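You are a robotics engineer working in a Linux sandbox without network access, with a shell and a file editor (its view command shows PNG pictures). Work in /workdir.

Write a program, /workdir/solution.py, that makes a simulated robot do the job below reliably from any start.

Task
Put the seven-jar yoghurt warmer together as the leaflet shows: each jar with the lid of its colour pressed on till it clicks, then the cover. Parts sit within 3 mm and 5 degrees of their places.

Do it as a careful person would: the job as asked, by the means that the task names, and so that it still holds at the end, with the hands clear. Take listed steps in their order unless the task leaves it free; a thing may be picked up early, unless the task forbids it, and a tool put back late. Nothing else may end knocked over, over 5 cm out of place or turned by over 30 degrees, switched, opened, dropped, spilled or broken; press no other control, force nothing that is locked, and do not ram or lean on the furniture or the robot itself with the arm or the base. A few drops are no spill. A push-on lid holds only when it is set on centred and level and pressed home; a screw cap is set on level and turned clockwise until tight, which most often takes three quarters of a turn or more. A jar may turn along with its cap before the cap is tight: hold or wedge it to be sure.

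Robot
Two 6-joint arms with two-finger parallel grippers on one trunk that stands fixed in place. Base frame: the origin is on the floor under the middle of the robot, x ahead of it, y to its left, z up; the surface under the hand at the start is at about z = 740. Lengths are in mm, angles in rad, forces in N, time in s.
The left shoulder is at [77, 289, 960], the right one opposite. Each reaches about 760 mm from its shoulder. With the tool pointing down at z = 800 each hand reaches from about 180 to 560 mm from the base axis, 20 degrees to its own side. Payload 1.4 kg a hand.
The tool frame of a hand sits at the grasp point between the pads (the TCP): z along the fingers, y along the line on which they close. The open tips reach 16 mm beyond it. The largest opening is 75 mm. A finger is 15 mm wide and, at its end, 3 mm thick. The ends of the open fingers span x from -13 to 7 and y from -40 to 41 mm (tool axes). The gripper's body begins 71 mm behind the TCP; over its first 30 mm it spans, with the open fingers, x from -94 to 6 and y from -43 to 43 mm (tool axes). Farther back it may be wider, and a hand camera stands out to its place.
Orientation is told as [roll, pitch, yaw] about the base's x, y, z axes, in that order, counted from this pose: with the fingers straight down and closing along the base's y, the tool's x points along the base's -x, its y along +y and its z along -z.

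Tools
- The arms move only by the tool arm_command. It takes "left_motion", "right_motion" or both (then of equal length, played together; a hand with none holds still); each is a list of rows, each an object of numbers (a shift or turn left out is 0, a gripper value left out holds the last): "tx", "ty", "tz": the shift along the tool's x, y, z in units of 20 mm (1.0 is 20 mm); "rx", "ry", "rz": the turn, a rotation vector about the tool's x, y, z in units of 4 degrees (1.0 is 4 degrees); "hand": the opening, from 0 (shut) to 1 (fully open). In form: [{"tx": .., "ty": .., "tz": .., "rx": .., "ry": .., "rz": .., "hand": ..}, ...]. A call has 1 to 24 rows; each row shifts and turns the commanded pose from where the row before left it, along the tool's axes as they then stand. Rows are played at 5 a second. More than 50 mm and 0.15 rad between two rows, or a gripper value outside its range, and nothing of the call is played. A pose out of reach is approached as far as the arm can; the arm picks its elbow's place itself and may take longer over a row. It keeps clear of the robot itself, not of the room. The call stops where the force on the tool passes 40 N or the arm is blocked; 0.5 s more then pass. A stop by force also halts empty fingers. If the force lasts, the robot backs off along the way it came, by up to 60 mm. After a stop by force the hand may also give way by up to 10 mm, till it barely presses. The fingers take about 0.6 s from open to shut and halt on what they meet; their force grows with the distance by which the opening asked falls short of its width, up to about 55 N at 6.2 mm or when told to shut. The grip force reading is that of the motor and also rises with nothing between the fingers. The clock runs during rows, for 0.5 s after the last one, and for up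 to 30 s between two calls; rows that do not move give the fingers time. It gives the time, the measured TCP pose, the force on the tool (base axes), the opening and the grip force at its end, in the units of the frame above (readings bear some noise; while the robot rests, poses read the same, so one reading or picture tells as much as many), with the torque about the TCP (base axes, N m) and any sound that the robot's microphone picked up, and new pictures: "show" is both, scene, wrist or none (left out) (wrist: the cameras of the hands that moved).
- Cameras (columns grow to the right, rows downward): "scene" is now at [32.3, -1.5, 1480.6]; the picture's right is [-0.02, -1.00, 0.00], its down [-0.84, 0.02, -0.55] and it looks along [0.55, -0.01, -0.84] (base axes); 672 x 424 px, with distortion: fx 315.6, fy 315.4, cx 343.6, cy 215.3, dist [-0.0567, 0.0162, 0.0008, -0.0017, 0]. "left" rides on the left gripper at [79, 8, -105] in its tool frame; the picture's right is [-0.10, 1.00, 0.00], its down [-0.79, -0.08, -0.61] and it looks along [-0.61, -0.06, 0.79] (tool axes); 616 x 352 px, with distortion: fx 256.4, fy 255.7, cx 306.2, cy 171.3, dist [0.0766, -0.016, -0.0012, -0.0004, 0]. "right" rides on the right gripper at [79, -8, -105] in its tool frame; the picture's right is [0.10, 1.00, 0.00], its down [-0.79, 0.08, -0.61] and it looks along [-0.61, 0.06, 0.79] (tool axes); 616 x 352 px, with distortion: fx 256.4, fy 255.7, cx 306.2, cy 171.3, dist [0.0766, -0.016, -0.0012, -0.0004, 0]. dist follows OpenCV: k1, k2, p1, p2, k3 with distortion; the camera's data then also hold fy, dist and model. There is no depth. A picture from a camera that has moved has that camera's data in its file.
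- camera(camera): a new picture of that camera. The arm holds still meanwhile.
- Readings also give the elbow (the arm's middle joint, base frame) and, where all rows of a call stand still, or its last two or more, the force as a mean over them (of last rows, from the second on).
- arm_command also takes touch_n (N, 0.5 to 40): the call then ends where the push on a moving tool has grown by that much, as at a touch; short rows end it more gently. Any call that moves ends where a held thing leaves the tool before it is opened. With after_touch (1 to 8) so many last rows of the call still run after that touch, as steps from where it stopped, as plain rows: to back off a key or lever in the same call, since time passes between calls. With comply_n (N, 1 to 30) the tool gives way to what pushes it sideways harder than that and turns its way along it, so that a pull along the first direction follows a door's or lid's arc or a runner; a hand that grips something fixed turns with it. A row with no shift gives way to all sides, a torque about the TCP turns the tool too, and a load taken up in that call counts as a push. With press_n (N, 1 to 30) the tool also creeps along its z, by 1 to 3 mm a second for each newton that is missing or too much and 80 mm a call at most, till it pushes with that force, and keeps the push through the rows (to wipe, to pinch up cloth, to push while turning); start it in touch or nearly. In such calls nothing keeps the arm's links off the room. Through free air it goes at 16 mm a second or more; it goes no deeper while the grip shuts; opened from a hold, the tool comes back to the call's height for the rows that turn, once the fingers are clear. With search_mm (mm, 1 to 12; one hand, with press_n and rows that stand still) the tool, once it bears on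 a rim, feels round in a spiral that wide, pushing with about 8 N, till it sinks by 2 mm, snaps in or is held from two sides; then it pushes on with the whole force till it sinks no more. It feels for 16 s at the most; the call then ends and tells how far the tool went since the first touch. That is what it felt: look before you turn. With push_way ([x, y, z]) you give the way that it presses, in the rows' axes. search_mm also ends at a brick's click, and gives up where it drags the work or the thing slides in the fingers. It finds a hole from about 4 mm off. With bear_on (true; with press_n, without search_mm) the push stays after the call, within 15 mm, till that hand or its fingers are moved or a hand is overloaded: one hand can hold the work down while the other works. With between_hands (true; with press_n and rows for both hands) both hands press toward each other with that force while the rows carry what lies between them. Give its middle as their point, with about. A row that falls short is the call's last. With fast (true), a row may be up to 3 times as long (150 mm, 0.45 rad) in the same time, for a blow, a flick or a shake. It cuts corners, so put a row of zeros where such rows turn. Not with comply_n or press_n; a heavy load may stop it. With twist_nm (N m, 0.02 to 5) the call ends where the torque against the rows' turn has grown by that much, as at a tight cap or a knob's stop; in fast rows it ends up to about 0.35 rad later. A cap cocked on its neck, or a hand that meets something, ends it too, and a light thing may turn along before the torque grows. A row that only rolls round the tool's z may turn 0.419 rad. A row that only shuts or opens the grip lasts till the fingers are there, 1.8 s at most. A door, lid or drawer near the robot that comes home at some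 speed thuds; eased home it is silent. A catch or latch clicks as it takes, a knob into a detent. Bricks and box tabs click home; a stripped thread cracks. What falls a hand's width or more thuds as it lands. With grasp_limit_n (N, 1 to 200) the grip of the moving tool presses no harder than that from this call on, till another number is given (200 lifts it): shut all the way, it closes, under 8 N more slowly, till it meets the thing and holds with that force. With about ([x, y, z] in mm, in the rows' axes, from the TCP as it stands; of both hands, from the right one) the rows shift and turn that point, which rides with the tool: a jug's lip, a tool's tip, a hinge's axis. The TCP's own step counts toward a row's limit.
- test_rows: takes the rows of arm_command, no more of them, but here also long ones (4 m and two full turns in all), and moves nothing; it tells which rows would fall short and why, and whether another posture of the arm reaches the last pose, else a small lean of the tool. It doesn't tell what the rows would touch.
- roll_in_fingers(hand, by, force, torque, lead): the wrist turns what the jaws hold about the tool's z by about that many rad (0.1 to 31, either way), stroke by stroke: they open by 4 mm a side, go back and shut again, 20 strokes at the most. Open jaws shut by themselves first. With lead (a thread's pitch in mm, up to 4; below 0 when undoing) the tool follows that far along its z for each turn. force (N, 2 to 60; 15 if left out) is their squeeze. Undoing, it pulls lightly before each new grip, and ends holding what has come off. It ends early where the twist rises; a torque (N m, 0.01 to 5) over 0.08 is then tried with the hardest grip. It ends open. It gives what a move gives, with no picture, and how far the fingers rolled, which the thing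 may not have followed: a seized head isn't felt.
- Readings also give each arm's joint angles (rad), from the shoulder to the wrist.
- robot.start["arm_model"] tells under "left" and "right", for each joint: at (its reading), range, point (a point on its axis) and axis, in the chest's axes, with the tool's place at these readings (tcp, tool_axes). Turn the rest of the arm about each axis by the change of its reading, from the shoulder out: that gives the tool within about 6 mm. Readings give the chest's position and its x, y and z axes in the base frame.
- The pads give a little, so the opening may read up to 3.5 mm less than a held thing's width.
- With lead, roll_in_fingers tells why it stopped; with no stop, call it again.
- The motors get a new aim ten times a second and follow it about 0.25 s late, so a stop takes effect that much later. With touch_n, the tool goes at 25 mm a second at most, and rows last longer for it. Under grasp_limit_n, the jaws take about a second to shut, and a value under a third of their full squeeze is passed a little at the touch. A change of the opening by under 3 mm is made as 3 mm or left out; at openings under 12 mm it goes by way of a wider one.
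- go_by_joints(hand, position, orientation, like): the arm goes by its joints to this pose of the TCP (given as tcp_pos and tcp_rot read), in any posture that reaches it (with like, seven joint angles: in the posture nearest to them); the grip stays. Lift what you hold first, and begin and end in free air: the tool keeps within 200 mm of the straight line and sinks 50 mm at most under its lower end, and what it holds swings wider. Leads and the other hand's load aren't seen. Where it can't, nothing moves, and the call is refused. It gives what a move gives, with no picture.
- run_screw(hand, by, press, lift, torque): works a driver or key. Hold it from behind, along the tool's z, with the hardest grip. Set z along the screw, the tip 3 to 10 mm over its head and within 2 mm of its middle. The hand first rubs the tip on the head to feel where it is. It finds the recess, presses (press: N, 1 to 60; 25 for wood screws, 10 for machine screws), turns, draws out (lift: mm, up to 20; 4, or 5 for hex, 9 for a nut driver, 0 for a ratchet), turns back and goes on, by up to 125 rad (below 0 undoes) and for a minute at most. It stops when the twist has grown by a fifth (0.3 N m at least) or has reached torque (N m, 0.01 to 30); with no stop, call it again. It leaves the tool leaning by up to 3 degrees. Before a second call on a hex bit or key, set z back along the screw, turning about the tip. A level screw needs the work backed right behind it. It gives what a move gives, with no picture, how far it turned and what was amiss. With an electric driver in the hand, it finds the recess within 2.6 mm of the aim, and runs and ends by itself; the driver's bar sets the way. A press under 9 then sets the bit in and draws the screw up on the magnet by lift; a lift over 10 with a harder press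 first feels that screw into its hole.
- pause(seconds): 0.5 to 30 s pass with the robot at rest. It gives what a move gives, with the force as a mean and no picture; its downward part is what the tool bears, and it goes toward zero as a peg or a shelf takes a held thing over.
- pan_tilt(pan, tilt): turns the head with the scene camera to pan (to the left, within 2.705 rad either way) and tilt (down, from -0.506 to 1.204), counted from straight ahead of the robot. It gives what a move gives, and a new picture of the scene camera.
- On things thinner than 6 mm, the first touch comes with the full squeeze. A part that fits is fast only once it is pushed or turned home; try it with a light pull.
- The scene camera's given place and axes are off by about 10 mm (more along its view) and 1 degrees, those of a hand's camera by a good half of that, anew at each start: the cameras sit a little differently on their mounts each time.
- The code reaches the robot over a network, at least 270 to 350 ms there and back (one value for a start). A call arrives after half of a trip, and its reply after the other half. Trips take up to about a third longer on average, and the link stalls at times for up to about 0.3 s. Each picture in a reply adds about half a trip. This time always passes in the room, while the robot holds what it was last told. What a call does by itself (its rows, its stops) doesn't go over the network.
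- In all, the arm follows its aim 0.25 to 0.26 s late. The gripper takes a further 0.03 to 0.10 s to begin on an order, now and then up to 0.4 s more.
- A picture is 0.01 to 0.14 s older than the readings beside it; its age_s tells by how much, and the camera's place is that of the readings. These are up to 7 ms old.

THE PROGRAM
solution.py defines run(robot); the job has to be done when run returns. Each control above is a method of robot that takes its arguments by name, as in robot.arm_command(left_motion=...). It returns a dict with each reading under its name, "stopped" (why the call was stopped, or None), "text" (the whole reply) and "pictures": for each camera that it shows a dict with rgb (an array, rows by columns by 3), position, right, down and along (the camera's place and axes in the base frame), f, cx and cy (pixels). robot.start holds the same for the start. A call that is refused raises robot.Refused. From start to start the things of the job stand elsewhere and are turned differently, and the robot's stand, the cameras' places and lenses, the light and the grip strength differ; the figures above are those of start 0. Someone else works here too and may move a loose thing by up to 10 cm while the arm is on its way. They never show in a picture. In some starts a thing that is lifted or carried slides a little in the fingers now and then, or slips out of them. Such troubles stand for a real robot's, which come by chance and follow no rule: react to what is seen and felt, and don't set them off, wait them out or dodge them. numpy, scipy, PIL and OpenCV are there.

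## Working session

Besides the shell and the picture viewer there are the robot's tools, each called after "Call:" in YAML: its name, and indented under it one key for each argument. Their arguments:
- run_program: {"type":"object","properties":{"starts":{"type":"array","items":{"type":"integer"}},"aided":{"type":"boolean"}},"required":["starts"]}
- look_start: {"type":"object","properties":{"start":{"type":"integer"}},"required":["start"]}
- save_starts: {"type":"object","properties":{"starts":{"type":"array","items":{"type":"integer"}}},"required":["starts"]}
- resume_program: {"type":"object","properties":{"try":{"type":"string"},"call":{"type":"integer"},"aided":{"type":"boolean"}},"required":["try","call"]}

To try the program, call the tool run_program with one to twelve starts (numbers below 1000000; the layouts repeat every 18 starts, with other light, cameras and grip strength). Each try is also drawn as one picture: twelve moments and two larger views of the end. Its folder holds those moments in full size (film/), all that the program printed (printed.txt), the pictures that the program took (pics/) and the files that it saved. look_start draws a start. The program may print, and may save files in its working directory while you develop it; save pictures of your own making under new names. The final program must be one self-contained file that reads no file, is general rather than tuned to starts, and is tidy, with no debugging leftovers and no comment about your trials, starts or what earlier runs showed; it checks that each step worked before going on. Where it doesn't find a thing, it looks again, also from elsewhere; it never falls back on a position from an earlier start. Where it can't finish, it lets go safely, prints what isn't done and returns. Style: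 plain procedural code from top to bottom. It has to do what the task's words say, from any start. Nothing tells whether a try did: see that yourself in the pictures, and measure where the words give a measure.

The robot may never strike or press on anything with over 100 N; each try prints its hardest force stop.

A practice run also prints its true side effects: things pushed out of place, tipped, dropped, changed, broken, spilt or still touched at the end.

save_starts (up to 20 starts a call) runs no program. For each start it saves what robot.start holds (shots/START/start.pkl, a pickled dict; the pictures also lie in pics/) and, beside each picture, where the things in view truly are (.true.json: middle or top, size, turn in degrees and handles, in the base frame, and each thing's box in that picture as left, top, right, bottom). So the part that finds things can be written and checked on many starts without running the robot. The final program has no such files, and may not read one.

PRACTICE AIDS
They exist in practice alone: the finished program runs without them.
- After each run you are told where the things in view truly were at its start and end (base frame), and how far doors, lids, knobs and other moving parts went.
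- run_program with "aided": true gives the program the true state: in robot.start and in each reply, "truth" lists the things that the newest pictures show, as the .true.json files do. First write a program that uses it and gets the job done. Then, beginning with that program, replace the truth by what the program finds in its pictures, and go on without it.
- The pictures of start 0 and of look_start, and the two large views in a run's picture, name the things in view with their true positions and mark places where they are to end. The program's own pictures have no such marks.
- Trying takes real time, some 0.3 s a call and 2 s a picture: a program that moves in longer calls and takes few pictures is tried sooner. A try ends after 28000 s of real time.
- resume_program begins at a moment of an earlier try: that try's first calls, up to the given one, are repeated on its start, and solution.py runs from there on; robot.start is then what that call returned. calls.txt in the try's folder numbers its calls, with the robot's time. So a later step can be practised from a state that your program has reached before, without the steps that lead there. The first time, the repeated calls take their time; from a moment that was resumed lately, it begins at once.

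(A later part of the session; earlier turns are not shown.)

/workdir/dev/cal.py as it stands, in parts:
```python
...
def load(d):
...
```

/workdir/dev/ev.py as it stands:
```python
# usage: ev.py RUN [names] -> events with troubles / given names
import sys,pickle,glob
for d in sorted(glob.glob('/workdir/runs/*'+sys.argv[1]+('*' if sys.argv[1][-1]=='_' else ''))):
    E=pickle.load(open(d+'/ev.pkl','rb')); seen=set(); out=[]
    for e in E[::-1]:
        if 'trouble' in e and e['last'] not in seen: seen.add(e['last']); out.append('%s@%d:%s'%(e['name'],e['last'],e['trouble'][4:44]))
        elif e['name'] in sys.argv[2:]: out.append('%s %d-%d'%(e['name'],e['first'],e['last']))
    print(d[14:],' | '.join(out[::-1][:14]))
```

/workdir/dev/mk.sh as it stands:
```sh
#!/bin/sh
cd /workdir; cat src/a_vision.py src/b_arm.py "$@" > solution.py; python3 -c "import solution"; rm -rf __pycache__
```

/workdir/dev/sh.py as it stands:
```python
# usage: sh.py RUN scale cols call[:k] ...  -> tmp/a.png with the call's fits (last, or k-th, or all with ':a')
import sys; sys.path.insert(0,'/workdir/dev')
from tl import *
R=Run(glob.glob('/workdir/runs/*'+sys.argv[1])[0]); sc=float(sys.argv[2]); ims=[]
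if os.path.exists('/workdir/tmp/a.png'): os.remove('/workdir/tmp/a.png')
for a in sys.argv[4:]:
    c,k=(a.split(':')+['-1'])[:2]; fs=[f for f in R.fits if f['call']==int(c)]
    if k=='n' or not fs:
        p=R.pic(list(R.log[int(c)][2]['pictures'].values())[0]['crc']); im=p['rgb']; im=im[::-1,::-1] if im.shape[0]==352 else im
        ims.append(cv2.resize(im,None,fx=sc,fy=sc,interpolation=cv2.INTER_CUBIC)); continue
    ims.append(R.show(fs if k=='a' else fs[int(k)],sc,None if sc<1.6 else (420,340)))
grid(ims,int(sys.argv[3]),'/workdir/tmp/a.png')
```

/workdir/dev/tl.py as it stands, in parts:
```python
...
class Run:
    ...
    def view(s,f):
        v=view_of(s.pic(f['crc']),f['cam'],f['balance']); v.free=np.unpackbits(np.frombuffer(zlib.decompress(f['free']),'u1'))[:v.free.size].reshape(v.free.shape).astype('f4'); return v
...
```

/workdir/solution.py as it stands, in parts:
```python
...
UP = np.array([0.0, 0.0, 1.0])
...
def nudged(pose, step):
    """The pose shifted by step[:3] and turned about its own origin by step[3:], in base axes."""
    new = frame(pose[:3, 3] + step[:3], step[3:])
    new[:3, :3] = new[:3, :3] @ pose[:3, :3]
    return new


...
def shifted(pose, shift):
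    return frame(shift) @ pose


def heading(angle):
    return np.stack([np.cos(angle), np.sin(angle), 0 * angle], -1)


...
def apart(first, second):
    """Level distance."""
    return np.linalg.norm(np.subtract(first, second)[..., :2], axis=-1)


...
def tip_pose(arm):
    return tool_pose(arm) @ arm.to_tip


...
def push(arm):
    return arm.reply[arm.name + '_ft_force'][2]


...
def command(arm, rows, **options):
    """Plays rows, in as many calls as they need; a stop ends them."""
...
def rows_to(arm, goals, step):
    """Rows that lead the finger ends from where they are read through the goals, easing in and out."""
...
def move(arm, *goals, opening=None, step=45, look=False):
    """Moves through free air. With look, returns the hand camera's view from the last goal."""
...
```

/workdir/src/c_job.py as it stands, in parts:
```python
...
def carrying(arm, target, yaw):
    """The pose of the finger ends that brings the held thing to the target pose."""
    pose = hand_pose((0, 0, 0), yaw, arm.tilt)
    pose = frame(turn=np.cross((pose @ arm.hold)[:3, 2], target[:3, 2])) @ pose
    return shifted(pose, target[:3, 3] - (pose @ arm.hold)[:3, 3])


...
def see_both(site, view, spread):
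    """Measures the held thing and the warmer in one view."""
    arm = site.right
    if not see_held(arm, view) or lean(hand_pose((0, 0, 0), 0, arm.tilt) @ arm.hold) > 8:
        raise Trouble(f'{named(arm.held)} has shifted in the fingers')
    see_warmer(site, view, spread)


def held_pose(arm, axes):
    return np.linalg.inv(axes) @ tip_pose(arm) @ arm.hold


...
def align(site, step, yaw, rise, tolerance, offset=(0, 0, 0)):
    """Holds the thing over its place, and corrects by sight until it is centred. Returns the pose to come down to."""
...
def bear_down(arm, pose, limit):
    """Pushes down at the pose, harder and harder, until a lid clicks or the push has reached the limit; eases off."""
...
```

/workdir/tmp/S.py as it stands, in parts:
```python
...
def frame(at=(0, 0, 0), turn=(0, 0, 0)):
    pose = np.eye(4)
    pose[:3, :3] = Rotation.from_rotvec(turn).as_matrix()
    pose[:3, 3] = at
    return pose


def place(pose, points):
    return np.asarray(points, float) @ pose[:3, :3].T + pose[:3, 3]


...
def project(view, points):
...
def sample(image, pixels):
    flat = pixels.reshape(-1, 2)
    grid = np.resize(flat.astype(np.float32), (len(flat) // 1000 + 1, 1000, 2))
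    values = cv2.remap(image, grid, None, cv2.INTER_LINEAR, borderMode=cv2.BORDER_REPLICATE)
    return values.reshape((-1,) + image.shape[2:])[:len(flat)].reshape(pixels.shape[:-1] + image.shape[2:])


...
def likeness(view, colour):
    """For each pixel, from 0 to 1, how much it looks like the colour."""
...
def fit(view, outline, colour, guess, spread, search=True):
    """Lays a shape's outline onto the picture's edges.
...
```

```bash
cd /workdir && python3 dev/ev.py 020_ | cut -c1-330; python3 dev/lg.py 020_start26 150 186 | grep -v "survey\|find_fallen" | cut -c1-190
```

```text
020_start0 align@250:green lid has shifted in the fingers | pick@278:green lid has moved | align@298:green lid has shifted in the fingers | pick@325:green lid has moved | pick@346:green lid has moved | pick@367:green lid has moved | pick@389:green lid has moved
020_start1 pick@112:green jar has moved
020_start25 
020_start26 pick@67:red jar has moved | sight@71:red jar is not where it was seen | sight@75:red jar is not where it was seen | put_lid_on@166:white lid has shifted in the fingers | pick@177:white lid has moved | pick@182:white lid has moved | pick@187:white lid has moved | pick@197:fingers have not closed squarely on the  | pic
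020_start27 pick@79:green jar has moved
020_start31 sight@31:red jar is not where it was seen
150 475s carry_out>put_in.m r2 [530.2 -134.2 883.2] F[-4 -1 -1] g56.6 |wl 535,-132,863 t0 |wj 536,-133,772 t0
151 477s put_lid_on>align.m r4 [531. -134.4 865.7] F[0 0 1] g56.6 |wl 535,-132,845 t0 |wj 536,-133,772 t0
  see_held LID 0.82 n104 [530.4 -133.4 844.5] d[-0. -0. 0.] lean 0.1
  see_warmer ? 0.67 n1767 [530.6 -133.6 739.4] d[-0.2 0.2 -0.4] lean 0.2
  see_seated ? 0.44 n223 [531.4 -133.8 771.5] d[0.5 0.4 0.1] lean 0.2
152 480s put_lid_on>align.m r3 [531.1 -135. 864.2] F[-2 -1 0] g56.6 |wl 535,-133,844 t0 |wj 536,-133,772 t0
  see_held LID 0.89 n104 [530.3 -134.2 843.2] d[-0.2 -0.2 0.2] lean 0.3
  see_warmer ? 0.66 n1765 [530.9 -134.3 739.6] d[0.3 -0.7 0.2] lean 0.2
  see_seated ? 0.43 n223 [531.5 -134.4 771.8] d[0.5 0.4 0.1] lean 0.2
153 482s put_lid_on>align.m r3 [534. -135.1 863.6] F[-2 -1 0] g56.6 |wl 539,-133,843 t0 |wj 536,-133,772 t0
  see_held LID 0.82 n104 [533.3 -134.1 842.5] d[0.1 0.1 -0.1] lean 0.2
  see_warmer ? 0.66 n1764 [530.6 -134. 739.5] d[-0.4 0.4 -0.1] lean 0.1
  see_seated ? 0.36 n223 [531.2 -134. 771.6] d[0.4 0.4 0.1] lean 0.1
154 485s put_lid_on>align.m r3 [532.6 -135. 863.4] F[2 1 -1] g56.6 |wl 537,-133,842 t0 |wj 536,-133,772 t0
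  see_held LID 0.89 n104 [531.7 -134. 842.4] d[-0.2 -0.1 0.1] lean 0.2
  see_warmer ? 0.65 n1765 [530.9 -133.2 740.2] d[0.4 0.8 0.7] lean 0.3
  see_seated ? 0.43 n223 [531.4 -133.3 772.3] d[0.3 0.4 0.1] lean 0.3
155 487s put_in>put_lid_on>slip_over r2 [532.7 -134.2 860.6] F[-1 0 0] g56.6 |wj 536,-133,772 t0 |wl 538,-133,840 t1
156 488s put_in>put_lid_on>slip_over r2 [532.9 -134.1 858.3] F[1 0 6] g56.6 |wj 536,-133,772 t0 |wl 538,-133,836 t4
157 489s put_in>put_lid_on>slip_over r2 [533.4 -134.2 856.1] F[-3 -1 5] g56.6 |wj 536,-133,772 t1 |wl 538,-132,833 t7
158 491s put_in>put_lid_on>slip_over r2 [533.3 -133.3 854. ] F[-3 -1 8] g56.6 |wj 536,-133,772 t0 |wl 539,-132,827 t12
159 492s put_in>put_lid_on>bear_down r2 [533.8 -134.1 853.3] F[-2 -1 14] g56.6 |wj 536,-133,772 t0 |wl 539,-132,827 t12
160 493s put_in>put_lid_on>bear_down r2 [533.8 -132.9 852.6] F[-5 -2 17] g56.6 |wj 537,-133,772 t1 |wl 540,-132,827 t12
161 494s put_in>put_lid_on>bear_down r2 [533.8 -133.5 851.5] F[-6 0 19] g56.6 |wj 537,-133,772 t1 |wl 540,-132,827 t13
162 496s put_in>put_lid_on>bear_down r2 [533.4 -133.4 850.8] F[-4 -2 24] g56.6 |wj 537,-133,772 t1 |wl 539,-132,827 t12
163 497s put_in>put_lid_on>bear_down r2 [532.8 -133.4 848.5] F[-6 -2 27] g56.6 |wj 537,-133,772 t1 |wl 540,-132,827 t12
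164 498s put_in>put_lid_on>bear_down r2 [530.9 -135. 844.4] F[-4 -2 28] g56.6 |wj 537,-133,772 t1 |wl 539,-132,827 t12
165 500s put_in>put_lid_on>bear_down r4 [534.2 -132.9 854.1] F[-3 -1 6] g56.4 |wj 537,-132,772 t1 |wl 540,-132,827 t12
166 501s put_in>put_lid_on.m r2 [534.2 -133. 854.1] F[-3 -2 6] g56.4 |wj 537,-132,772 t1 |wl 540,-132,827 t12
  see_held LID 0.43 n104 [536.6 -128.5 833.8] d[3.1 3.3 0.7] lean 2.4
  see_held LID 0.80 n104 [531.9 -132.2 833.7] d[-1.7 -0.4 0.7] lean 12.4
  see_held LID 0.81 n104 [531.8 -132.2 833.8] d[-0.1 -0.1 0.1] lean 12.5
167 0s recover>put_down_all>head_view
168 508s set_down>carry.m r21 [313.4 62.6 786.2] F[0 -1 2] g56.4 |wl 322,65,764 t2
  see_held LID 0.86 n104 [312.8 63.4 766.5] d[-0.2 0.1 0. ] lean 1.7
169 511s put_down_all>set_down>lower r10 [319. 67.5 762.6] F[1 3 -1] g56.8 STOP row 8 : the force on the tool changed by as muc |wl 327,71,741 t0
170 512s put_down_all>set_down>lower r4 [318. 67.3 762. ] F[-2 -2 1] g56.6 STOP row 3 : the force on the tool changed by as muc |wl 327,70,741 t1
171 514s set_down>let_go>grip r1 [316.8 67.5 762.3] F[-1 0 1] g66.5 |wl 327,71,740 t0
172 515s set_down>let_go.m r3 [315.5 65.5 788.4] F[0 0 0] g66.5 |wl 327,71,740 t0
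173 521s withdraw>travel.m r23 [248.5 -492.8 988.7] F[0 1 0] g66.5
174 0s recover>head_view
  recover ? 0.53 n1820 [528.6 -134.2 743. ] d[-2.4 -1.1 2.8] lean 1.2
175 526s inspect>travel.m r17 [501.4 -141.6 897.9] F[-2 -1 1] g74.5 |wj 535,-133,772 t0 |gj 467,-152,772 t0
  see_warmer ? 0.64 n1775 [530.4 -131.8 739.4] d[-0.6 1.4 -0.7] lean 0.2
  see_seated ? 0.47 n104 [528.1 -133.8 825.1] d[-2.5 -1.8 -5.3] lean 2.8
  identify LID 0.56 n104 [532.4 -131.1 820.7] d[ 1.8 0.9 -17.8] lean 7.2
  identify LID 0.58 n104 [532.7 -130.9 820.3] d[0.4 0.2 -0.4] lean 7.5
176 529s carry_out.m r2 [502. -141.4 897.9] F[-2 -1 0] g68.5 |wj 535,-133,772 t0 |gj 467,-152,772 t0
177 531s carry_out>pick.m r5 [531.3 -136.6 862. ] F[-1 0 -1] g68.5 |wj 535,-133,772 t0
  follow LID 0.40 n104 [534. -133.4 820.8] d[1.3 -2.5 0.5] lean 7.9
178 536s withdraw>travel.m r18 [251. -491.9 986.3] F[-1 1 -1] g68.5
179 0s recover>head_view
  recover ? 0.53 n1820 [528.5 -134.3 743. ] d[-1.9 -2.5 3.5] lean 1.2
180 542s inspect>travel.m r17 [498.1 -138.8 896.7] F[-1 -1 -1] g74.5 |gj 467,-152,772 t0 |wj 535,-133,772 t0
  see_warmer ? 0.66 n1769 [530.3 -132. 739.6] d[-0.1 -0.2 0.2] lean 0.2
  see_seated ? 0.43 n104 [527.8 -134.3 825.7] d[-2.8 -2.1 -4.9] lean 2.2
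  identify LID 0.47 n104 [531.9 -131.3 821.1] d[ 1.3 1. -17.5] lean 6.7
  identify LID 0.47 n104 [532.4 -131. 820.6] d[0.4 0.3 -0.5] lean 7.1
181 545s carry_out.m r2 [498.5 -138.2 897.1] F[-2 0 0] g68.5 |gj 467,-152,772 t0 |wj 535,-133,772 t0
182 547s carry_out>pick.m r5 [530.5 -136.2 865.5] F[-1 0 0] g68.5 |wj 535,-133,772 t0
  follow LID 0.44 n104 [533.1 -133.1 820.8] d[0.8 -2. 0.2] lean 7.5
183 552s withdraw>travel.m r17 [250.7 -491.3 985.2] F[1 0 1] g68.5
184 0s recover>head_view
  recover ? 0.53 n1820 [528.4 -134.3 743. ] d[-1.9 -2.3 3.4] lean 1.2
185 557s inspect>travel.m r17 [501.2 -140.7 897.5] F[-2 -1 0] g74.5 |wj 535,-133,772 t0 |gj 467,-152,772 t0
  see_warmer ? 0.65 n1773 [530.2 -131.6 739.5] d[-0.1 0.4 -0.1] lean 0.2
  see_seated ? 0.45 n104 [528.5 -133.1 824.3] d[-1.9 -1.2 -6.2] lean 3.3
  identify LID 0.54 n104 [532.3 -130.9 820.7] d[ 1.9 1.1 -17.9] lean 7.0
  identify LID 0.58 n104 [532.7 -130.6 820.2] d[0.4 0.2 -0.4] lean 7.4
```

```bash
cd /workdir && python3 dev/lg.py 020_start0 243 251 | cut -c1-170; echo; python3 dev/lg.py 020_start0 258 300 | grep -v "survey\|find_fallen\|see_warmer" | cut -c1-150
```

```text
243 586s put_lid_on>align.m r3 [445.3 -105.9 863.8] F[-1 -1 0] g56.8 |gj 446,-106,772 t0 |gl 446,-104,842 t5
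  see_held LID 0.75 n104 [448.1 -103.3 844.6] d[0.3 0.5 -0.8] lean 4.7
  see_warmer ? 0.67 n1400 [517.4 -123.2 739.6] d[0.4 -0.4 -0.9] lean 0.2
  see_seated ? 0.83 n223 [448.4 -105.6 771.9] d[0.7 -0.4 0.1] lean 0.2
244 588s put_lid_on>align.m r3 [444.7 -107.2 861.7] F[2 1 0] g56.8 |gj 446,-106,772 t0 |gl 444,-103,843 t1
  see_held LID 0.87 n104 [447.8 -104.2 843.5] d[-0.5 -0.7 0.4] lean 1.0
  see_warmer ? 0.68 n1371 [518.6 -125.2 739.9] d[1.1 -2. 0.3] lean 0.1
  see_seated ? 0.83 n223 [449.4 -107.4 772.1] d[0.5 -0.5 0.2] lean 0.1
245 590s put_lid_on>align.m r3 [448. -109.4 861.9] F[-1 0 0] g56.8 |gj 446,-106,772 t0 |gl 448,-105,844 t0
  see_held LID 0.82 n104 [451.2 -106.2 843.8] d[-0. 0.1 -0.1] lean 0.4
  see_warmer ? 0.70 n1368 [518.5 -125.2 739.6] d[-0.1 0. -0.3] lean 0.1
  see_seated ? 0.78 n223 [449.4 -107.1 771.8] d[0.5 -0.4 0.1] lean 0.1
246 592s put_in>put_lid_on>slip_over r2 [448.3 -108.2 858.6] F[2 1 0] g56.8 |gj 446,-106,772 t0 |gl 449,-105,841 t0
247 593s put_in>put_lid_on>slip_over r2 [447.7 -109.4 856.2] F[0 0 9] g56.8 |gj 446,-106,772 t0 |gl 448,-105,840 t0
248 594s put_in>put_lid_on>slip_over r2 [447.5 -107.5 854.9] F[-3 -2 11] g56.8 |gj 446,-105,772 t1 |gl 448,-104,838 t2
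249 596s put_in>put_lid_on.m r3 [447. -108.7 864.6] F[3 2 0] g56.8 |gl 447,-105,845 t3 |gj 446,-106,772 t0
250 597s put_lid_on>align.m r3 [445.4 -111. 862.4] F[3 1 -1] g56.8 |gj 446,-106,772 t0 |gl 446,-108,843 t3
  see_held LID 0.85 n104 [448.6 -108. 844.2] d[-0.1 -0.1 -0. ] lean 2.9

258 0s recover>head_view
  recover ? 0.57 n1612 [518.4 -125.8 738.9] d[-0.1 -0.7 -0.7] lean 1.7
259 620s inspect>travel.m r16 [417.6 -124.9 896.3] F[-2 -1 0] g74.8 |gj 446,-106,772 t0
  see_seated ? 0.41 n104 [447.1 -104. 827.4] d[-1.6 1.8 -2.4] lean 0.8
  see_seated ? 0.37 n104 [445.4 -105.1 829.8] d[-3.3 0.7 -0. ] lean 0.1
260 622s is_home>press_home.m r2 [446.2 -103.4 881.6] F[-3 -3 -1] g0.0 |gj 446,-106,772 t0
261 623s press_home>settle.m r1 [447.6 -103. 864.5] F[-2 -2 1] g0.0 |gj 446,-106,772 t0
262 624s press_home>settle.m r1 [446.7 -103.7 861.9] F[-3 -3 0] g0.0 |gj 446,-106,772 t0
263 625s is_home>press_home>bear_down r2 [448.6 -104. 859.2] F[0 0 0] g0.0 |gj 446,-106,772 t0
264 626s is_home>press_home>bear_down r2 [446.6 -103.8 853.4] F[1 1 0] g0.0 |gj 446,-106,772 t0
265 628s is_home>press_home>bear_down r2 [447. -104.3 850.2] F[0 0 0] g0.0 |gj 446,-106,772 t0
266 629s is_home>press_home>bear_down r2 [446.9 -103.4 845.9] F[0 -2 1] g0.0 |gj 446,-106,772 t0
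267 630s is_home>press_home>bear_down r2 [447.5 -103.5 842. ] F[1 0 0] g0.0 |gj 446,-106,772 t0
268 631s is_home>press_home>bear_down r2 [447.4 -103.7 837.6] F[0 0 1] g0.0 |gj 446,-106,772 t0
269 633s is_home>press_home>bear_down r2 [446.7 -104.4 832.6] F[-2 -1 0] g0.0 |gj 446,-106,772 t0
270 634s is_home>press_home>bear_down r2 [447.2 -103.3 830. ] F[-1 -2 0] g0.0 |gj 446,-105,772 t0
271 635s is_home>press_home>bear_down r2 [447.3 -103.5 827. ] F[-2 0 0] g0.0 |gj 446,-105,772 t2
272 636s is_home>press_home>bear_down r2 [446.7 -103.8 822.5] F[0 0 2] g0.0 |gj 447,-104,771 t4
273 638s is_home>press_home>bear_down r2 [448.2 -103.4 819. ] F[-2 0 1] g0.0 |gj 448,-104,770 t7
274 639s is_home>press_home>bear_down r2 [447.2 -102.5 818.3] F[2 0 9] g0.0 |gj 447,-103,770 t7
275 640s is_home>press_home>bear_down r4 [446.9 -103.4 860.9] F[2 1 -1] g0.0 |gj 446,-105,772 t0
276 642s is_home>press_home.m r2 [447.6 -103.2 886. ] F[4 2 0] g0.0 |gj 446,-105,772 t0
277 643s carry_out.m r2 [448. -104.2 886.7] F[-1 -1 0] g69.2 |gj 446,-105,772 t0
278 646s carry_out>pick.m r7 [443.6 -109. 870.1] F[0 0 0] g69.2 |gj 446,-105,772 t0
  follow LID 0.33 n104 [444.2 -108.7 828.5] d[-2.9 -4.6 1.1] lean 0.8
279 650s withdraw>travel.m r19 [247. -486.2 983.3] F[0 -1 1] g69.2
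280 0s recover>head_view
  recover ? 0.57 n1612 [518.2 -125.8 739. ] d[0.3 -2. 0.1] lean 1.7
281 656s inspect>travel.m r16 [418.2 -124.7 893.8] F[-1 0 0] g75.0 |gj 446,-105,772 t0
  see_seated ? 0.36 n104 [446.5 -103.8 827.2] d[-1.8 2.1 -2.9] lean 1.1
  identify LID 0.43 n104 [441.8 -104.3 832.1] d[-6.6 1.5 -5.9] lean 6.4
  identify LID 0.47 n104 [441.8 -104.3 831.9] d[0. 0. -0.2] lean 6.8
282 660s withdraw>travel.m r14 [248.6 -487.3 985.5] F[-1 1 -1] g75.0
283 0s carry_out>fetch>head_view
284 666s sight>travel.m r21 [286.4 23.6 887.3] F[-1 -1 0] g75.0
  identify LID 0.84 n104 [319.3 69.8 741.5] d[4.3 -0.2 -5.5] lean 0.0
  identify LID 0.83 n104 [319.4 69.9 741.3] d[0.1 0.1 -0.2] lean 0.0
285 669s fetch>pick.m r8 [317.3 65.8 781.4] F[-1 1 0] g75.0 |gl 316,71,740 t0
  follow LID 0.83 n104 [320.7 69.7 741.8] d[1.3 -0.1 0.5] lean 0.4
286 671s fetch>pick>lower r6 [317.2 65.7 761.4] F[0 0 0] g75.0 |gl 316,71,740 t0
287 673s fetch>pick.m r2 [317. 65.7 761.4] F[0 0 1] g75.0 |gl 316,71,740 t0
  follow LID 0.67 n104 [320.8 69.9 741.8] d[0.1 0.1 0. ] lean 0.5
288 674s fetch>pick>grip r1 [317.3 65.9 760.1] F[0 0 0] g56.8 |gl 316,71,740 t0
289 679s put_in>carry.m r17 [421.1 -133.5 880.4] F[0 0 0] g56.8 |gl 422,-130,861 t1 |gj 446,-105,772 t0
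  see_held LID 0.81 n104 [424.9 -129.6 860.4] d[0.3 1. 1. ] lean 0.5
290 681s carry_out>put_in.m r2 [444.4 -110.3 884.1] F[-3 -1 0] g56.8 |gl 446,-107,865 t0 |gj 446,-105,772 t0
291 682s put_lid_on>align.m r4 [444.5 -109.4 863.9] F[0 0 0] g56.8 |gj 446,-105,772 t0 |gl 446,-106,845 t0
  see_held LID 0.80 n104 [448.2 -105.7 844.5] d[-0.2 -0.2 0.2] lean 0.5
  see_seated ? 0.81 n223 [447.7 -104.9 772. ] d[0.2 0. 0.1] lean 0.3
292 684s put_lid_on>align.m r3 [444.2 -109. 863. ] F[1 1 0] g56.8 |gl 445,-106,844 t0 |gj 446,-105,772 t0
  see_held LID 0.81 n104 [447.7 -105.5 843.9] d[-0.2 -0.3 0.2] lean 0.5
  see_seated ? 0.91 n223 [448.2 -104.9 772.4] d[0.2 -0. 0.1] lean 0.2
293 686s put_lid_on>align.m r3 [444.1 -108.6 861.7] F[1 0 0] g56.8 |gj 446,-105,772 t0 |gl 446,-105,842 t0
  see_held LID 0.82 n104 [447.8 -105. 842.6] d[0. 0.1 -0. ] lean 0.1
  see_seated ? 0.91 n223 [448. -105.1 772.5] d[0.2 -0.1 0.2] lean 0.1
294 688s put_in>put_lid_on>slip_over r2 [445.6 -108.6 859. ] F[-1 0 1] g56.8 |gj 446,-105,772 t0 |gl 447,-104,840 t0
295 689s put_in>put_lid_on>slip_over r2 [445.5 -108. 857.4] F[0 -1 5] g56.8 |gj 446,-105,772 t0 |gl 447,-104,839 t1
296 690s put_in>put_lid_on>slip_over r2 [445.9 -107.2 852.9] F[0 0 10] g56.8 |gj 446,-105,772 t0 |gl 447,-104,828 t10
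297 692s put_in>put_lid_on.m r3 [444.3 -107.7 863.4] F[0 -1 -1] g56.8 |gj 446,-105,772 t0 |gl 445,-104,837 t11
298 693s put_lid_on>align.m r3 [445.4 -107.2 864. ] F[1 1 0] g56.8 |gj 446,-105,772 t0 |gl 446,-104,838 t11
  see_held LID 0.58 n104 [450.2 -101.9 842.6] d[1.1 1.7 -2.3] lean 8.5
299 0s recover>put_down_all>head_view
```

```bash
cd /workdir && cat > tmp/exp.py <<'E'


def _truth(arm):
    p = tip_pose(arm)[:3, 3]; T = arm.reply['truth']
    near = lambda w: min((t for t in T if w in t['name']), key=lambda t: apart(t['centre'], p))
    l, j = near('snap lid'), near('banded')
    return np.subtract(l['centre'], j['centre'])[:2], l['centre'][2] - 837, l['tilt'], j['centre'][:2], j['tilt']
def _s(arm): return '%+d%+d z%d t%d j%d,%d t%d F%.0f' % (*_truth(arm)[0], *_truth(arm)[1:3], *_truth(arm)[3], _truth(arm)[4], push(arm))
_TR = [[(0, 0), (2, 0), (-2, 0), (0, 2), (0, -2), (2, 2)], [(0, 0), (2, -2), (-2, 2), (-2, -2), (3, 0), (-3, 0)], [(0, 0), (2, 0), (-2, 0), (0, 2), (0, -2), (2, 2)]]
def put_lid_on(site, step, yaw):
    arm = site.right; out = []
    for dx, dy in _TR.pop(0):
        target = align(site, step, yaw, 14, 2.5)
        base = tip_pose(arm) @ arm.hold
        miss = np.array([dx, dy]) - _truth(arm)[0]
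        target = shifted(target, np.r_[base[:2, 3] - target[:2, 3] + miss, 0])
        def at(ahead, rise, dip): return carrying(arm, nudged(target, np.r_[ahead * heading(yaw) + rise * UP, np.radians(dip) * heading(yaw - np.pi / 2)]), yaw)
        s = '%+d%+d tilt%d:' % (dx, dy, arm.tilt)
        for path in ([at(-2.5, 14, 6), at(-2.5, 8.5, 6)], [at(2, 6.5, 6), at(1, 3.5, 5)], [at(0, 0.5, 0)]):
            command(arm, rows_to(arm, path, 5)); s += ' | ' + _s(arm)
        print(s, '%.1f' % held_pose(arm, target)[2, 3], arm.clicked)
        if arm.clicked: return
        if (dx, dy) in ((2, 2), (-3, 0)): break
        move(arm, shifted(tip_pose(arm), 17 * UP), step=10)
    bear_down(arm, carrying(arm, target, yaw), 27); print(_s(arm), arm.clicked); arm.clicked = True
E
python3 dev/res.py 018_start1 139 3 > tmp/res.py; dev/mk.sh src/c_job.py tmp/exp.py tmp/res.py dev/wrap.py; sed -i 's/@ arm.hold) > 8:/@ arm.hold) > 16:/' solution.py
```

```text
(no output)
```

Call:
resume_program:
  try: "018_start1"
  call: 139
  aided: true

```text
start 1: the program ran to its end; ended at 704 s after 143 calls; force stops 0; side effects: none; picture: runs/021_start1/film.png
truly, at the start (base frame, mm): jar warmer middle [535.0, -154.0, 769.0], turned -82.0 degrees; white banded jar middle [425.0, -343.0, 784.0], turned -90.0 degrees; red banded jar middle [425.0, -421.0, 784.0], turned -90.0 degrees; green banded jar middle [520.0, -343.0, 784.0], turned -90.0 degrees; red banded jar middle [425.0, -499.0, 784.0], turned -90.0 degrees; green banded jar middle [520.0, -421.0, 784.0], turned -90.0 degrees; red banded jar middle [615.0, -343.0, 784.0], turned -90.0 degrees; green banded jar middle [615.0, -421.0, 784.0], turned -90.0 degrees; warmer cover middle [494.0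, 299.0, 797.0], turned -104.0 degrees; white snap lid middle [520.0, -499.0, 756.0], turned -90.0 degrees; red snap lid middle [425.0, -577.0, 756.0], turned -90.0 degrees; green snap lid middle [520.0, -577.0, 756.0], turned -90.0 degrees; red snap lid middle [425.0, 467.0, 756.0], turned -104.0 degrees; green snap lid middle [615.0, -577.0, 756.0], turned -90.0 degrees; red snap lid middle [615.0, -499.0, 756.0], turned -90.0 degrees; green snap lid middle [635.0, 414.0, 756.0], turned -104.0 degrees
truly, at the end (base frame, mm): jar warmer middle [535.0, -154.0, 769.0], turned -82.0 degrees; white banded jar middle [538.0, -153.0, 806.0], turned -61.0 degrees; red banded jar middle [509.0, -220.0, 806.0], turned -60.0 degrees; green banded jar middle [465.0, -163.0, 806.0], turned -75.0 degrees; red banded jar middle [608.0, -144.0, 806.0], turned -50.0 degrees; green banded jar middle [581.0, -210.0, 806.0], turned -81.0 degrees; red banded jar middle [493.0, -96.0, 806.0], turned -82.0 degrees; green banded jar middle [565.0, -87.0, 806.0], turned -50.0 degrees; warmer cover middle [494.0, 299.0, 797.0], turned -104.0 degrees; white snap lid middle [538.0, -153.0, 837.0], turned -59.0 degrees; red snap lid middle [509.0, -220.0, 837.0], turned -42.0 degrees; green snap lid middle [520.0, -577.0, 756.0], turned -90.0 degrees; red snap lid middle [425.0, 467.0, 756.0], turned -104.0 degrees; green snap lid middle [615.0, -577.0, 756.0], turned -90.0 degrees; red snap lid middle [608.0, -144.0, 837.0], turned -65.0 degrees; green snap lid middle [635.0, 414.0, 756.0], turned -104.0 degrees
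+0+0 tilt20: | -4-1 z9 t7 j537,-153 t0 F-0 | +1+2 z5 t6 j537,-153 t0 F-0 | +0+0 z2 t1 j537,-153 t0 F-0 1.5 False
+2+0 tilt20: | -1-1 z11 t7 j537,-153 t0 F1 | +0-1 z4 t6 j538,-153 t0 F0 | +0-1 z2 t0 j538,-153 t0 F0 0.4 False
-2+0 tilt20: | -5-1 z10 t7 j538,-153 t0 F1 | -1+0 z6 t6 j538,-153 t0 F0 | -1+1 z3 t2 j537,-153 t0 F0 1.0 False
+0+2 tilt20: | -4+0 z8 t6 j537,-153 t0 F-0 | +0+1 z6 t7 j538,-153 t0 F-1 | +0+0 z2 t1 j538,-153 t0 F0 1.4 False
+0-2 tilt20: | -4-4 z11 t7 j538,-153 t0 F1 | +0-2 z10 t6 j538,-152 t1 F5 | +1-1 z9 t1 j538,-152 t2 F11 5.3 False
+2+2 tilt20: | -1+3 z11 t7 j538,-154 t0 F0 | +1+1 z4 t5 j538,-153 t0 F-1 | +0+0 z2 t1 j538,-153 t0 F4 0.8 False
+1+0 z1 t1 j538,-153 t1 F0 True
+0+0 tilt20: | -4-1 z9 t6 j509,-221 t0 F0 | +0-1 z5 t6 j510,-221 t0 F1 | +0+0 z2 t1 j510,-221 t0 F0 0.7 False
+2-2 tilt20: | -2-1 z11 t7 j510,-221 t0 F1 | +0+0 z5 t6 j511,-221 t0 F0 | +1+0 z2 t1 j511,-221 t1 F-0 0.6 False
-2+2 tilt20: | -6+1 z11 t7 j511,-221 t0 F0 | -3+0 z9 t6 j511,-221 t2 F9 | -2+1 z9 t2 j511,-222 t3 F15 4.7 False
-2-2 tilt20: | -7-4 z11 t7 j510,-220 t0 F-0 | +0-1 z6 t6 j511,-220 t0 F0 | +0-1 z3 t1 j509,-221 t0 F0 0.5 False
+3+0 tilt20: | -3+0 z9 t6 j509,-221 t0 F0 | +0+0 z6 t6 j511,-220 t0 F-0 | +1+0 z2 t0 j510,-220 t0 F1 0.3 False
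-3+0 tilt20: | -6-1 z11 t7 j510,-220 t0 F0 | -3+0 z7 t7 j511,-220 t0 F1 | -1+0 z2 t1 j509,-221 t0 F1 0.2 False
+0+0 z1 t1 j509,-220 t1 F-2 True
+0+0 tilt30: | -2-2 z8 t6 j608,-143 t0 F0 | +0+1 z5 t5 j609,-144 t0 F1 | +1+0 z2 t0 j609,-144 t0 F-1 0.8 False
+2+0 tilt30: | -2-2 z10 t6 j609,-144 t0 F-0 | +0+0 z6 t5 j610,-145 t0 F0 | +1+0 z3 t0 j610,-144 t1 F-0 1.1 False
-2+0 tilt30: | -4-2 z12 t6 j609,-144 t0 F-1 | +0+0 z6 t5 j609,-144 t0 F0 | +0+0 z2 t0 j609,-144 t0 F-0 -0.5 False
+0+2 tilt30: | -3+0 z9 t6 j609,-144 t0 F0 | +0+1 z7 t5 j609,-144 t0 F-1 | +0+0 z2 t0 j609,-143 t1 F0 0.6 False
+0-2 tilt30: | -4-3 z12 t6 j609,-144 t0 F0 | +0-3 z11 t5 j609,-143 t0 F7 | +2+0 z9 t4 j610,-143 t3 F10 5.0 False
+2+2 tilt30: | -2+1 z10 t6 j609,-144 t0 F-1 | +1+1 z7 t5 j610,-143 t2 F1 | +0+1 z3 t0 j610,-143 t2 F-0 0.9 False
+1+0 z2 t3 j610,-143 t3 F0 True
The warmer is put together.
cpu 17 calls 144
```

```bash
cd /workdir; cat runs/021_start1/printed.txt
```

```text
+0+0 tilt20: | -4-1 z9 t7 j537,-153 t0 F-0 | +1+2 z5 t6 j537,-153 t0 F-0 | +0+0 z2 t1 j537,-153 t0 F-0 1.5 False
+2+0 tilt20: | -1-1 z11 t7 j537,-153 t0 F1 | +0-1 z4 t6 j538,-153 t0 F0 | +0-1 z2 t0 j538,-153 t0 F0 0.4 False
-2+0 tilt20: | -5-1 z10 t7 j538,-153 t0 F1 | -1+0 z6 t6 j538,-153 t0 F0 | -1+1 z3 t2 j537,-153 t0 F0 1.0 False
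+0+2 tilt20: | -4+0 z8 t6 j537,-153 t0 F-0 | +0+1 z6 t7 j538,-153 t0 F-1 | +0+0 z2 t1 j538,-153 t0 F0 1.4 False
+0-2 tilt20: | -4-4 z11 t7 j538,-153 t0 F1 | +0-2 z10 t6 j538,-152 t1 F5 | +1-1 z9 t1 j538,-152 t2 F11 5.3 False
+2+2 tilt20: | -1+3 z11 t7 j538,-154 t0 F0 | +1+1 z4 t5 j538,-153 t0 F-1 | +0+0 z2 t1 j538,-153 t0 F4 0.8 False
+1+0 z1 t1 j538,-153 t1 F0 True
+0+0 tilt20: | -4-1 z9 t6 j509,-221 t0 F0 | +0-1 z5 t6 j510,-221 t0 F1 | +0+0 z2 t1 j510,-221 t0 F0 0.7 False
+2-2 tilt20: | -2-1 z11 t7 j510,-221 t0 F1 | +0+0 z5 t6 j511,-221 t0 F0 | +1+0 z2 t1 j511,-221 t1 F-0 0.6 False
-2+2 tilt20: | -6+1 z11 t7 j511,-221 t0 F0 | -3+0 z9 t6 j511,-221 t2 F9 | -2+1 z9 t2 j511,-222 t3 F15 4.7 False
-2-2 tilt20: | -7-4 z11 t7 j510,-220 t0 F-0 | +0-1 z6 t6 j511,-220 t0 F0 | +0-1 z3 t1 j509,-221 t0 F0 0.5 False
+3+0 tilt20: | -3+0 z9 t6 j509,-221 t0 F0 | +0+0 z6 t6 j511,-220 t0 F-0 | +1+0 z2 t0 j510,-220 t0 F1 0.3 False
-3+0 tilt20: | -6-1 z11 t7 j510,-220 t0 F0 | -3+0 z7 t7 j511,-220 t0 F1 | -1+0 z2 t1 j509,-221 t0 F1 0.2 False
+0+0 z1 t1 j509,-220 t1 F-2 True
+0+0 tilt30: | -2-2 z8 t6 j608,-143 t0 F0 | +0+1 z5 t5 j609,-144 t0 F1 | +1+0 z2 t0 j609,-144 t0 F-1 0.8 False
+2+0 tilt30: | -2-2 z10 t6 j609,-144 t0 F-0 | +0+0 z6 t5 j610,-145 t0 F0 | +1+0 z3 t0 j610,-144 t1 F-0 1.1 False
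-2+0 tilt30: | -4-2 z12 t6 j609,-144 t0 F-1 | +0+0 z6 t5 j609,-144 t0 F0 | +0+0 z2 t0 j609,-144 t0 F-0 -0.5 False
+0+2 tilt30: | -3+0 z9 t6 j609,-144 t0 F0 | +0+1 z7 t5 j609,-144 t0 F-1 | +0+0 z2 t0 j609,-143 t1 F0 0.6 False
+0-2 tilt30: | -4-3 z12 t6 j609,-144 t0 F0 | +0-3 z11 t5 j609,-143 t0 F7 | +2+0 z9 t4 j610,-143 t3 F10 5.0 False
+2+2 tilt30: | -2+1 z10 t6 j609,-144 t0 F-1 | +1+1 z7 t5 j610,-143 t2 F1 | +0+1 z3 t0 j610,-143 t2 F-0 0.9 False
+1+0 z2 t3 j610,-143 t3 F0 True
The warmer is put together.
cpu 17 calls 144
```

```bash
cd /workdir && cat > tmp/v6.py <<'E'
import sys; sys.path[:0]=['/workdir/dev','/workdir/tmp']
from tl import *
import S
for d in sorted(glob.glob('runs/018_*')+glob.glob('runs/020_*')):
    R=Run(d); E=pickle.load(open(d+'/ev.pkl','rb')); n=0
    for e in E:
        if e['name']=='inspect' and e['args'][1]['kind'] in('lid','cover') and 'result' in e:
            n+=1
            if n>3: break
            c=e['last']; fs=[f for f in R.fits if f['call']==c]; st=e['args'][1]; at=place(fs[0]['pose'],st['at'])
            T=[t for t in R.log[c][2]['truth'] if ('snap' in t['name'] or 'cover' in t['name']) and apart(t['centre'],at)<30]
            v=R.view(fs[0]); s=''
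            if st['kind']=='lid':
                js=S.fit(v,S.JAR,st['colour'],fs[0]['pose']@frame(st['jar']['at']),[1.5,1.5,.5,0,0,0],False)[1]
                top=project(v,place(fs[1]['pose'],np.vstack([r*heading(np.arange(12)*np.pi/6) for r in(8,14,20,24)])+13*UP))
                s='jar %.2f like %.2f'%(js,sample(likeness(v,st['colour']),top).mean())
            print(d[5:],c,st['colour'],st['kind'],['%d t%d'%(t['centre'][2],t['tilt']) for t in T],' '.join('%.2f'%f['support'] for f in fs[1:]),s)
E
python3 tmp/v6.py; python3 dev/lg.py 020_start26 62 80 | grep -v "survey\|find_fallen" | cut -c1-150;  python3 dev/lg.py 020_start31 28 35 | grep -v "survey\|find_fallen" | cut -c1-150
```

```text
018_start0 199 red lid ['839 t0'] 0.95 jar 0.27 like 0.16
018_start0 203 red lid ['839 t0'] 0.91 jar 0.29 like 0.28
018_start0 207 red lid ['839 t0'] 0.94 jar 0.28 like 0.24
018_start1 160 white lid ['842 t18'] 0.43 jar 0.24 like 1.00
018_start1 167 white lid ['842 t18'] 0.38 0.75 0.75 jar 0.27 like 1.00
018_start1 186 white lid ['842 t15'] 0.40 jar 0.28 like 1.00
018_start13 144 white lid ['839 t0'] 0.63 jar 0.32 like 1.00
018_start13 235 red lid ['839 t0'] 0.91 jar 0.42 like 0.43
018_start13 239 red lid ['839 t0'] 0.90 jar 0.38 like 0.47
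018_start20 223 red lid ['839 t0'] 0.91 jar 0.36 like 0.35
018_start20 227 red lid ['839 t0'] 0.92 jar 0.34 like 0.29
018_start20 231 red lid ['839 t0'] 0.91 jar 0.35 like 0.29
018_start21 210 red lid ['839 t0'] 0.95 jar 0.37 like 0.00
018_start21 214 red lid ['839 t0'] 0.91 jar 0.33 like 0.00
018_start21 218 red lid ['839 t0'] 0.92 jar 0.35 like 0.00
018_start23 198 red lid ['839 t0'] 0.92 jar 0.30 like 0.22
018_start23 202 red lid ['839 t0'] 0.90 jar 0.28 like 0.31
018_start23 206 red lid ['839 t0'] 0.94 jar 0.31 like 0.23
018_start24 203 red lid ['839 t0'] 0.87 jar 0.26 like 0.36
018_start24 207 red lid ['839 t0'] 0.89 jar 0.26 like 0.51
018_start24 211 red lid ['839 t0'] 0.90 jar 0.28 like 0.47
018_start4 341 green lid ['839 t0'] 0.89 jar 0.23 like 0.16
020_start0 259 green lid [] 0.41 0.37 jar 0.81 like 0.00
020_start0 281 green lid [] 0.36 0.43 0.47 jar 0.79 like 0.00
020_start0 307 green lid [] 0.40 0.36 jar 0.82 like 0.00
020_start1 337 blue cover ['835 t0', '837 t0'] 1.00 0.98 
020_start25 333 blue cover ['835 t0', '837 t0'] 0.97 0.97 
020_start26 175 white lid [] 0.47 0.56 0.58 jar 0.66 like 0.79
020_start26 180 white lid [] 0.43 0.47 0.47 jar 0.65 like 0.77
020_start26 185 white lid [] 0.45 0.54 0.58 jar 0.64 like 0.74
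020_start27 346 blue cover ['835 t0', '837 t0'] 1.00 0.98 
020_start31 371 blue cover ['835 t0', '837 t0'] 0.98 1.00 
62 170s put_in>let_go.m r4 [602.7 -117.4 881.8] F[-4 -1 0] g62.1 |rj 605,-115,772 t0
63 171s inspect>travel.m r5 [568.7 -127.9 915.6] F[3 2 1] g75.0 |wj 536,-133,772 t0 |rj 605,-115,772 t0
  see_warmer ? 0.75 n809 [532.4 -132.8 740.9] d[0.9 0.3 0.5] lean 0.2
  see_seated ? 0.88 n223 [602.9 -114. 772. ] d[1.2 -0.5 -1.1] lean 0.4
  see_seated ? 0.86 n223 [601.8 -114.3 773. ] d[0.1 -0.8 -0.1] lean 0.2
64 176s withdraw>travel.m r17 [247.3 -493. 987.1] F[0 0 1] g75.0
65 0s carry_out>fetch>head_view
66 184s sight>travel.m r14 [554.4 -336.6 886.7] F[0 1 2] g69.0 |gj 520,-343,750 t0
  identify JAR 0.75 n223 [612.5 -343. 748. ] d[7.5 2. 1. ] lean 0.0
  identify JAR 0.75 n223 [612.5 -343. 748. ] d[0. -0. -0.] lean 0.0
67 186s fetch>pick.m r5 [613.9 -343.3 847.1] F[-2 0 0] g69.0 |rj 586,-351,750 t0
  follow JAR 0.23 n223 [605.5 -349.3 742.7] d[-7. -6.3 -5.3] lean 1.2
68 190s withdraw>travel.m r16 [247. -493.4 991.4] F[1 0 1] g69.0
69 0s recover>head_view
  recover ? 0.55 n1007 [528.6 -134.4 741.9] d[-3.8 -1.6 1.1] lean 1.1
70 0s carry_out>fetch>head_view
71 210s sight>travel.m l15 [596.9 512.8 880. ] F[-1 0 0] g69.0
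  identify JAR 0.40 n223 [681.1 550. 766.8] d[22.3 12. 20.8] lean 0.0
  identify JAR 0.39 n223 [681.2 550. 766.9] d[0.1 -0. 0.1] lean 0.0
72 214s withdraw>travel.m l13 [243.9 484.2 982.1] F[2 1 0] g69.0
73 0s recover>head_view
  recover ? 0.56 n1007 [528.6 -134.4 741.9] d[-3.9 -1.6 1.1] lean 1.1
74 0s carry_out>fetch>head_view
75 246s sight>travel.m l15 [594. 511.7 879. ] F[0 0 0] g69.0
  identify JAR 0.42 n223 [676.8 548.8 766.2] d[17.4 11.5 19.1] lean 0.0
  identify JAR 0.42 n223 [676.9 548.9 766.2] d[0.1 0. 0. ] lean 0.0
76 250s withdraw>travel.m l13 [243. 485.8 982.9] F[0 1 0] g69.0
77 0s recover>head_view
  recover ? 0.54 n1007 [528.5 -134.4 742. ] d[-3.9 -1.6 1.1] lean 1.1
78 0s carry_out>fetch>head_view
79 278s hand_views>travel.m r5 [335.2 -488.3 978.7] F[-1 0 -1] g75.0
28 86s inspect>travel.m r5 [469.8 -86.8 916. ] F[1 1 0] g75.1 |wj 503,-79,772 t0
  see_warmer ? 0.80 n402 [494.9 -79.4 740.8] d[1.1 -2.6 0.2] lean 0.0
  see_seated ? 0.56 n223 [494.2 -80.6 772.5] d[-0.7 -1.2 -0.4] lean 0.6
  see_seated ? 0.55 n223 [494.4 -80.3 772.8] d[-0.5 -0.9 -0. ] lean 0.0
29 91s withdraw>travel.m r16 [255.8 -490.1 989.7] F[0 1 -1] g75.1
30 0s carry_out>fetch>head_view
31 99s sight>travel.m r9 [374.8 -360.4 889.3] F[-1 0 -1] g69.0
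  identify JAR 0.14 n223 [401.4 -358.4 739.6] d[-18.6 6.6 -7.4] lean 0.0
  identify JAR 0.14 n223 [401.2 -361.8 739.7] d[-0.2 -3.4 0.1] lean 0.0
32 101s withdraw>travel.m r7 [252.1 -495.6 992. ] F[-1 1 0] g69.0
33 0s recover>head_view
  recover ? 0.60 n606 [495. -79.4 738.7] d[0.1 -0. -2.1] lean 2.3
34 0s carry_out>fetch>head_view
```

```bash
cd /workdir && python3 dev/lg.py 020_start26 70 71 | grep -v "find_fallen" | cut -c1-150;  python3 dev/lg.py 020_start26 70 71 | grep "find_fallen" | awk '$3>0.39' | cut -c1-100; python3 dev/lg.py 020_start26 79 90 | grep -v "survey\|find_fallen" | cut -c1-150; python3 dev/sh.py 020_start26 1.5 1 70:n
```

```text
70 0s carry_out>fetch>head_view
  survey KNOB 0.92 n104 [509.9 294.1 749.9] d[-0.1 -0.9 -0.1] lean 0.0
  survey LID 0.79 n104 [379.7 424.3 750.1] d[-0.3 -0.7 0.1] lean 0.0
  survey LID 0.93 n104 [411.5 -571.1 749.9] d[1.5 -1.1 -0.1] lean 0.0
  survey LID 0.93 n104 [601.1 -496.4 749.9] d[1.1 -1.4 -0.1] lean 0.0
  survey LID 0.85 n104 [506.3 -572.9 749.8] d[1.3 2.1 -0.2] lean 0.0
  survey LID 0.76 n104 [600.8 -573.9 749.8] d[0.8 1.1 -0.2] lean 0.0
  survey LID 0.82 n104 [597.5 461.1 749.7] d[-2.5 -3.9 -0.3] lean 0.0
  survey LID 0.62 n104 [508.4 -496.2 749.6] d[-6.6 3.8 -0.4] lean 0.0
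  survey JAR 0.63 n223 [509.1 -420.9 750. ] d[-0.9 -0.9 -0. ] lean 0.0
  survey JAR 0.57 n223 [510.7 -343.7 749.9] d[0.7 1.3 -0.1] lean 0.0
  survey JAR 0.47 n223 [603.4 -423. 750.1] d[3.4 2. 0.1] lean 0.0
  find_fallen FALL 0.47 n282 [684.7 510.5 775.8] d[-7.4 5.9 -1.5] lean 89.4
  find_fallen FALL 0.47 n282 [684.6 510.5 775.8] d[-0.2 0. -0.1] lean 89.2
  find_fallen FALL 0.40 n282 [612.2 -72.5 778. ] d[1.7 5.4 0.7] lean 91.7
  find_fallen FALL 0.41 n282 [612.4 -72.3 778.1] d[0.2 0.1 0.1] lean 92.1
79 278s hand_views>travel.m r5 [335.2 -488.3 978.7] F[-1 0 -1] g75.0
80 301s withdraw>travel.m r3 [250.3 -490.8 990. ] F[2 -1 1] g75.0
81 304s sight>travel.m r14 [532.8 -343.4 887.2] F[1 -1 0] g69.0 |gj 520,-343,750 t0
  identify JAR 0.82 n223 [583.1 -350.3 747.9] d[3.1 4.7 0.9] lean 0.0
  identify JAR 0.82 n223 [583.1 -350.3 747.9] d[-0. 0. 0.] lean 0.0
82 306s fetch>pick.m r5 [583.3 -350.2 848.9] F[0 1 1] g69.0 |rj 586,-351,750 t0
  follow JAR 0.84 n223 [582.6 -351.8 748.2] d[-0.5 -1.5 0.4] lean 0.3
83 310s fetch>pick>lower r10 [582.8 -353.9 808. ] F[-1 1 0] g69.0 |rj 586,-351,750 t0
84 311s fetch>pick.m r2 [582.8 -353.9 808.1] F[0 0 -1] g69.0 |rj 586,-351,750 t0
  follow JAR 0.68 n223 [581.8 -352.8 748.9] d[-0.9 -0.9 0.7] lean 0.4
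85 312s pick>settle.m r1 [581.6 -353.8 807.6] F[3 -1 0] g69.0 |rj 586,-351,750 t0
86 313s pick>settle.m r1 [582.6 -354.4 810.9] F[5 -1 -1] g69.0 |rj 586,-351,750 t0
87 315s fetch>pick>grip r1 [582.3 -354.7 811.4] F[-1 0 0] g52.0 |rj 585,-352,750 t0
88 320s put_in>carry.m r19 [447.5 -95.2 923.1] F[1 1 -2] g52.0 |rj 451,-95,862 t0
  see_held JAR 0.94 n223 [447.5 -95.7 861. ] d[0.5 0.5 -0.2] lean 0.3
  see_warmer ? 0.79 n981 [531.5 -133.8 740.3] d[-0.9 -1. -0.6] lean 0.2
89 321s carry_out>put_in.m r2 [480.2 -82.5 927.2] F[-3 -2 -2] g52.0 |rj 483,-81,866 t0
```

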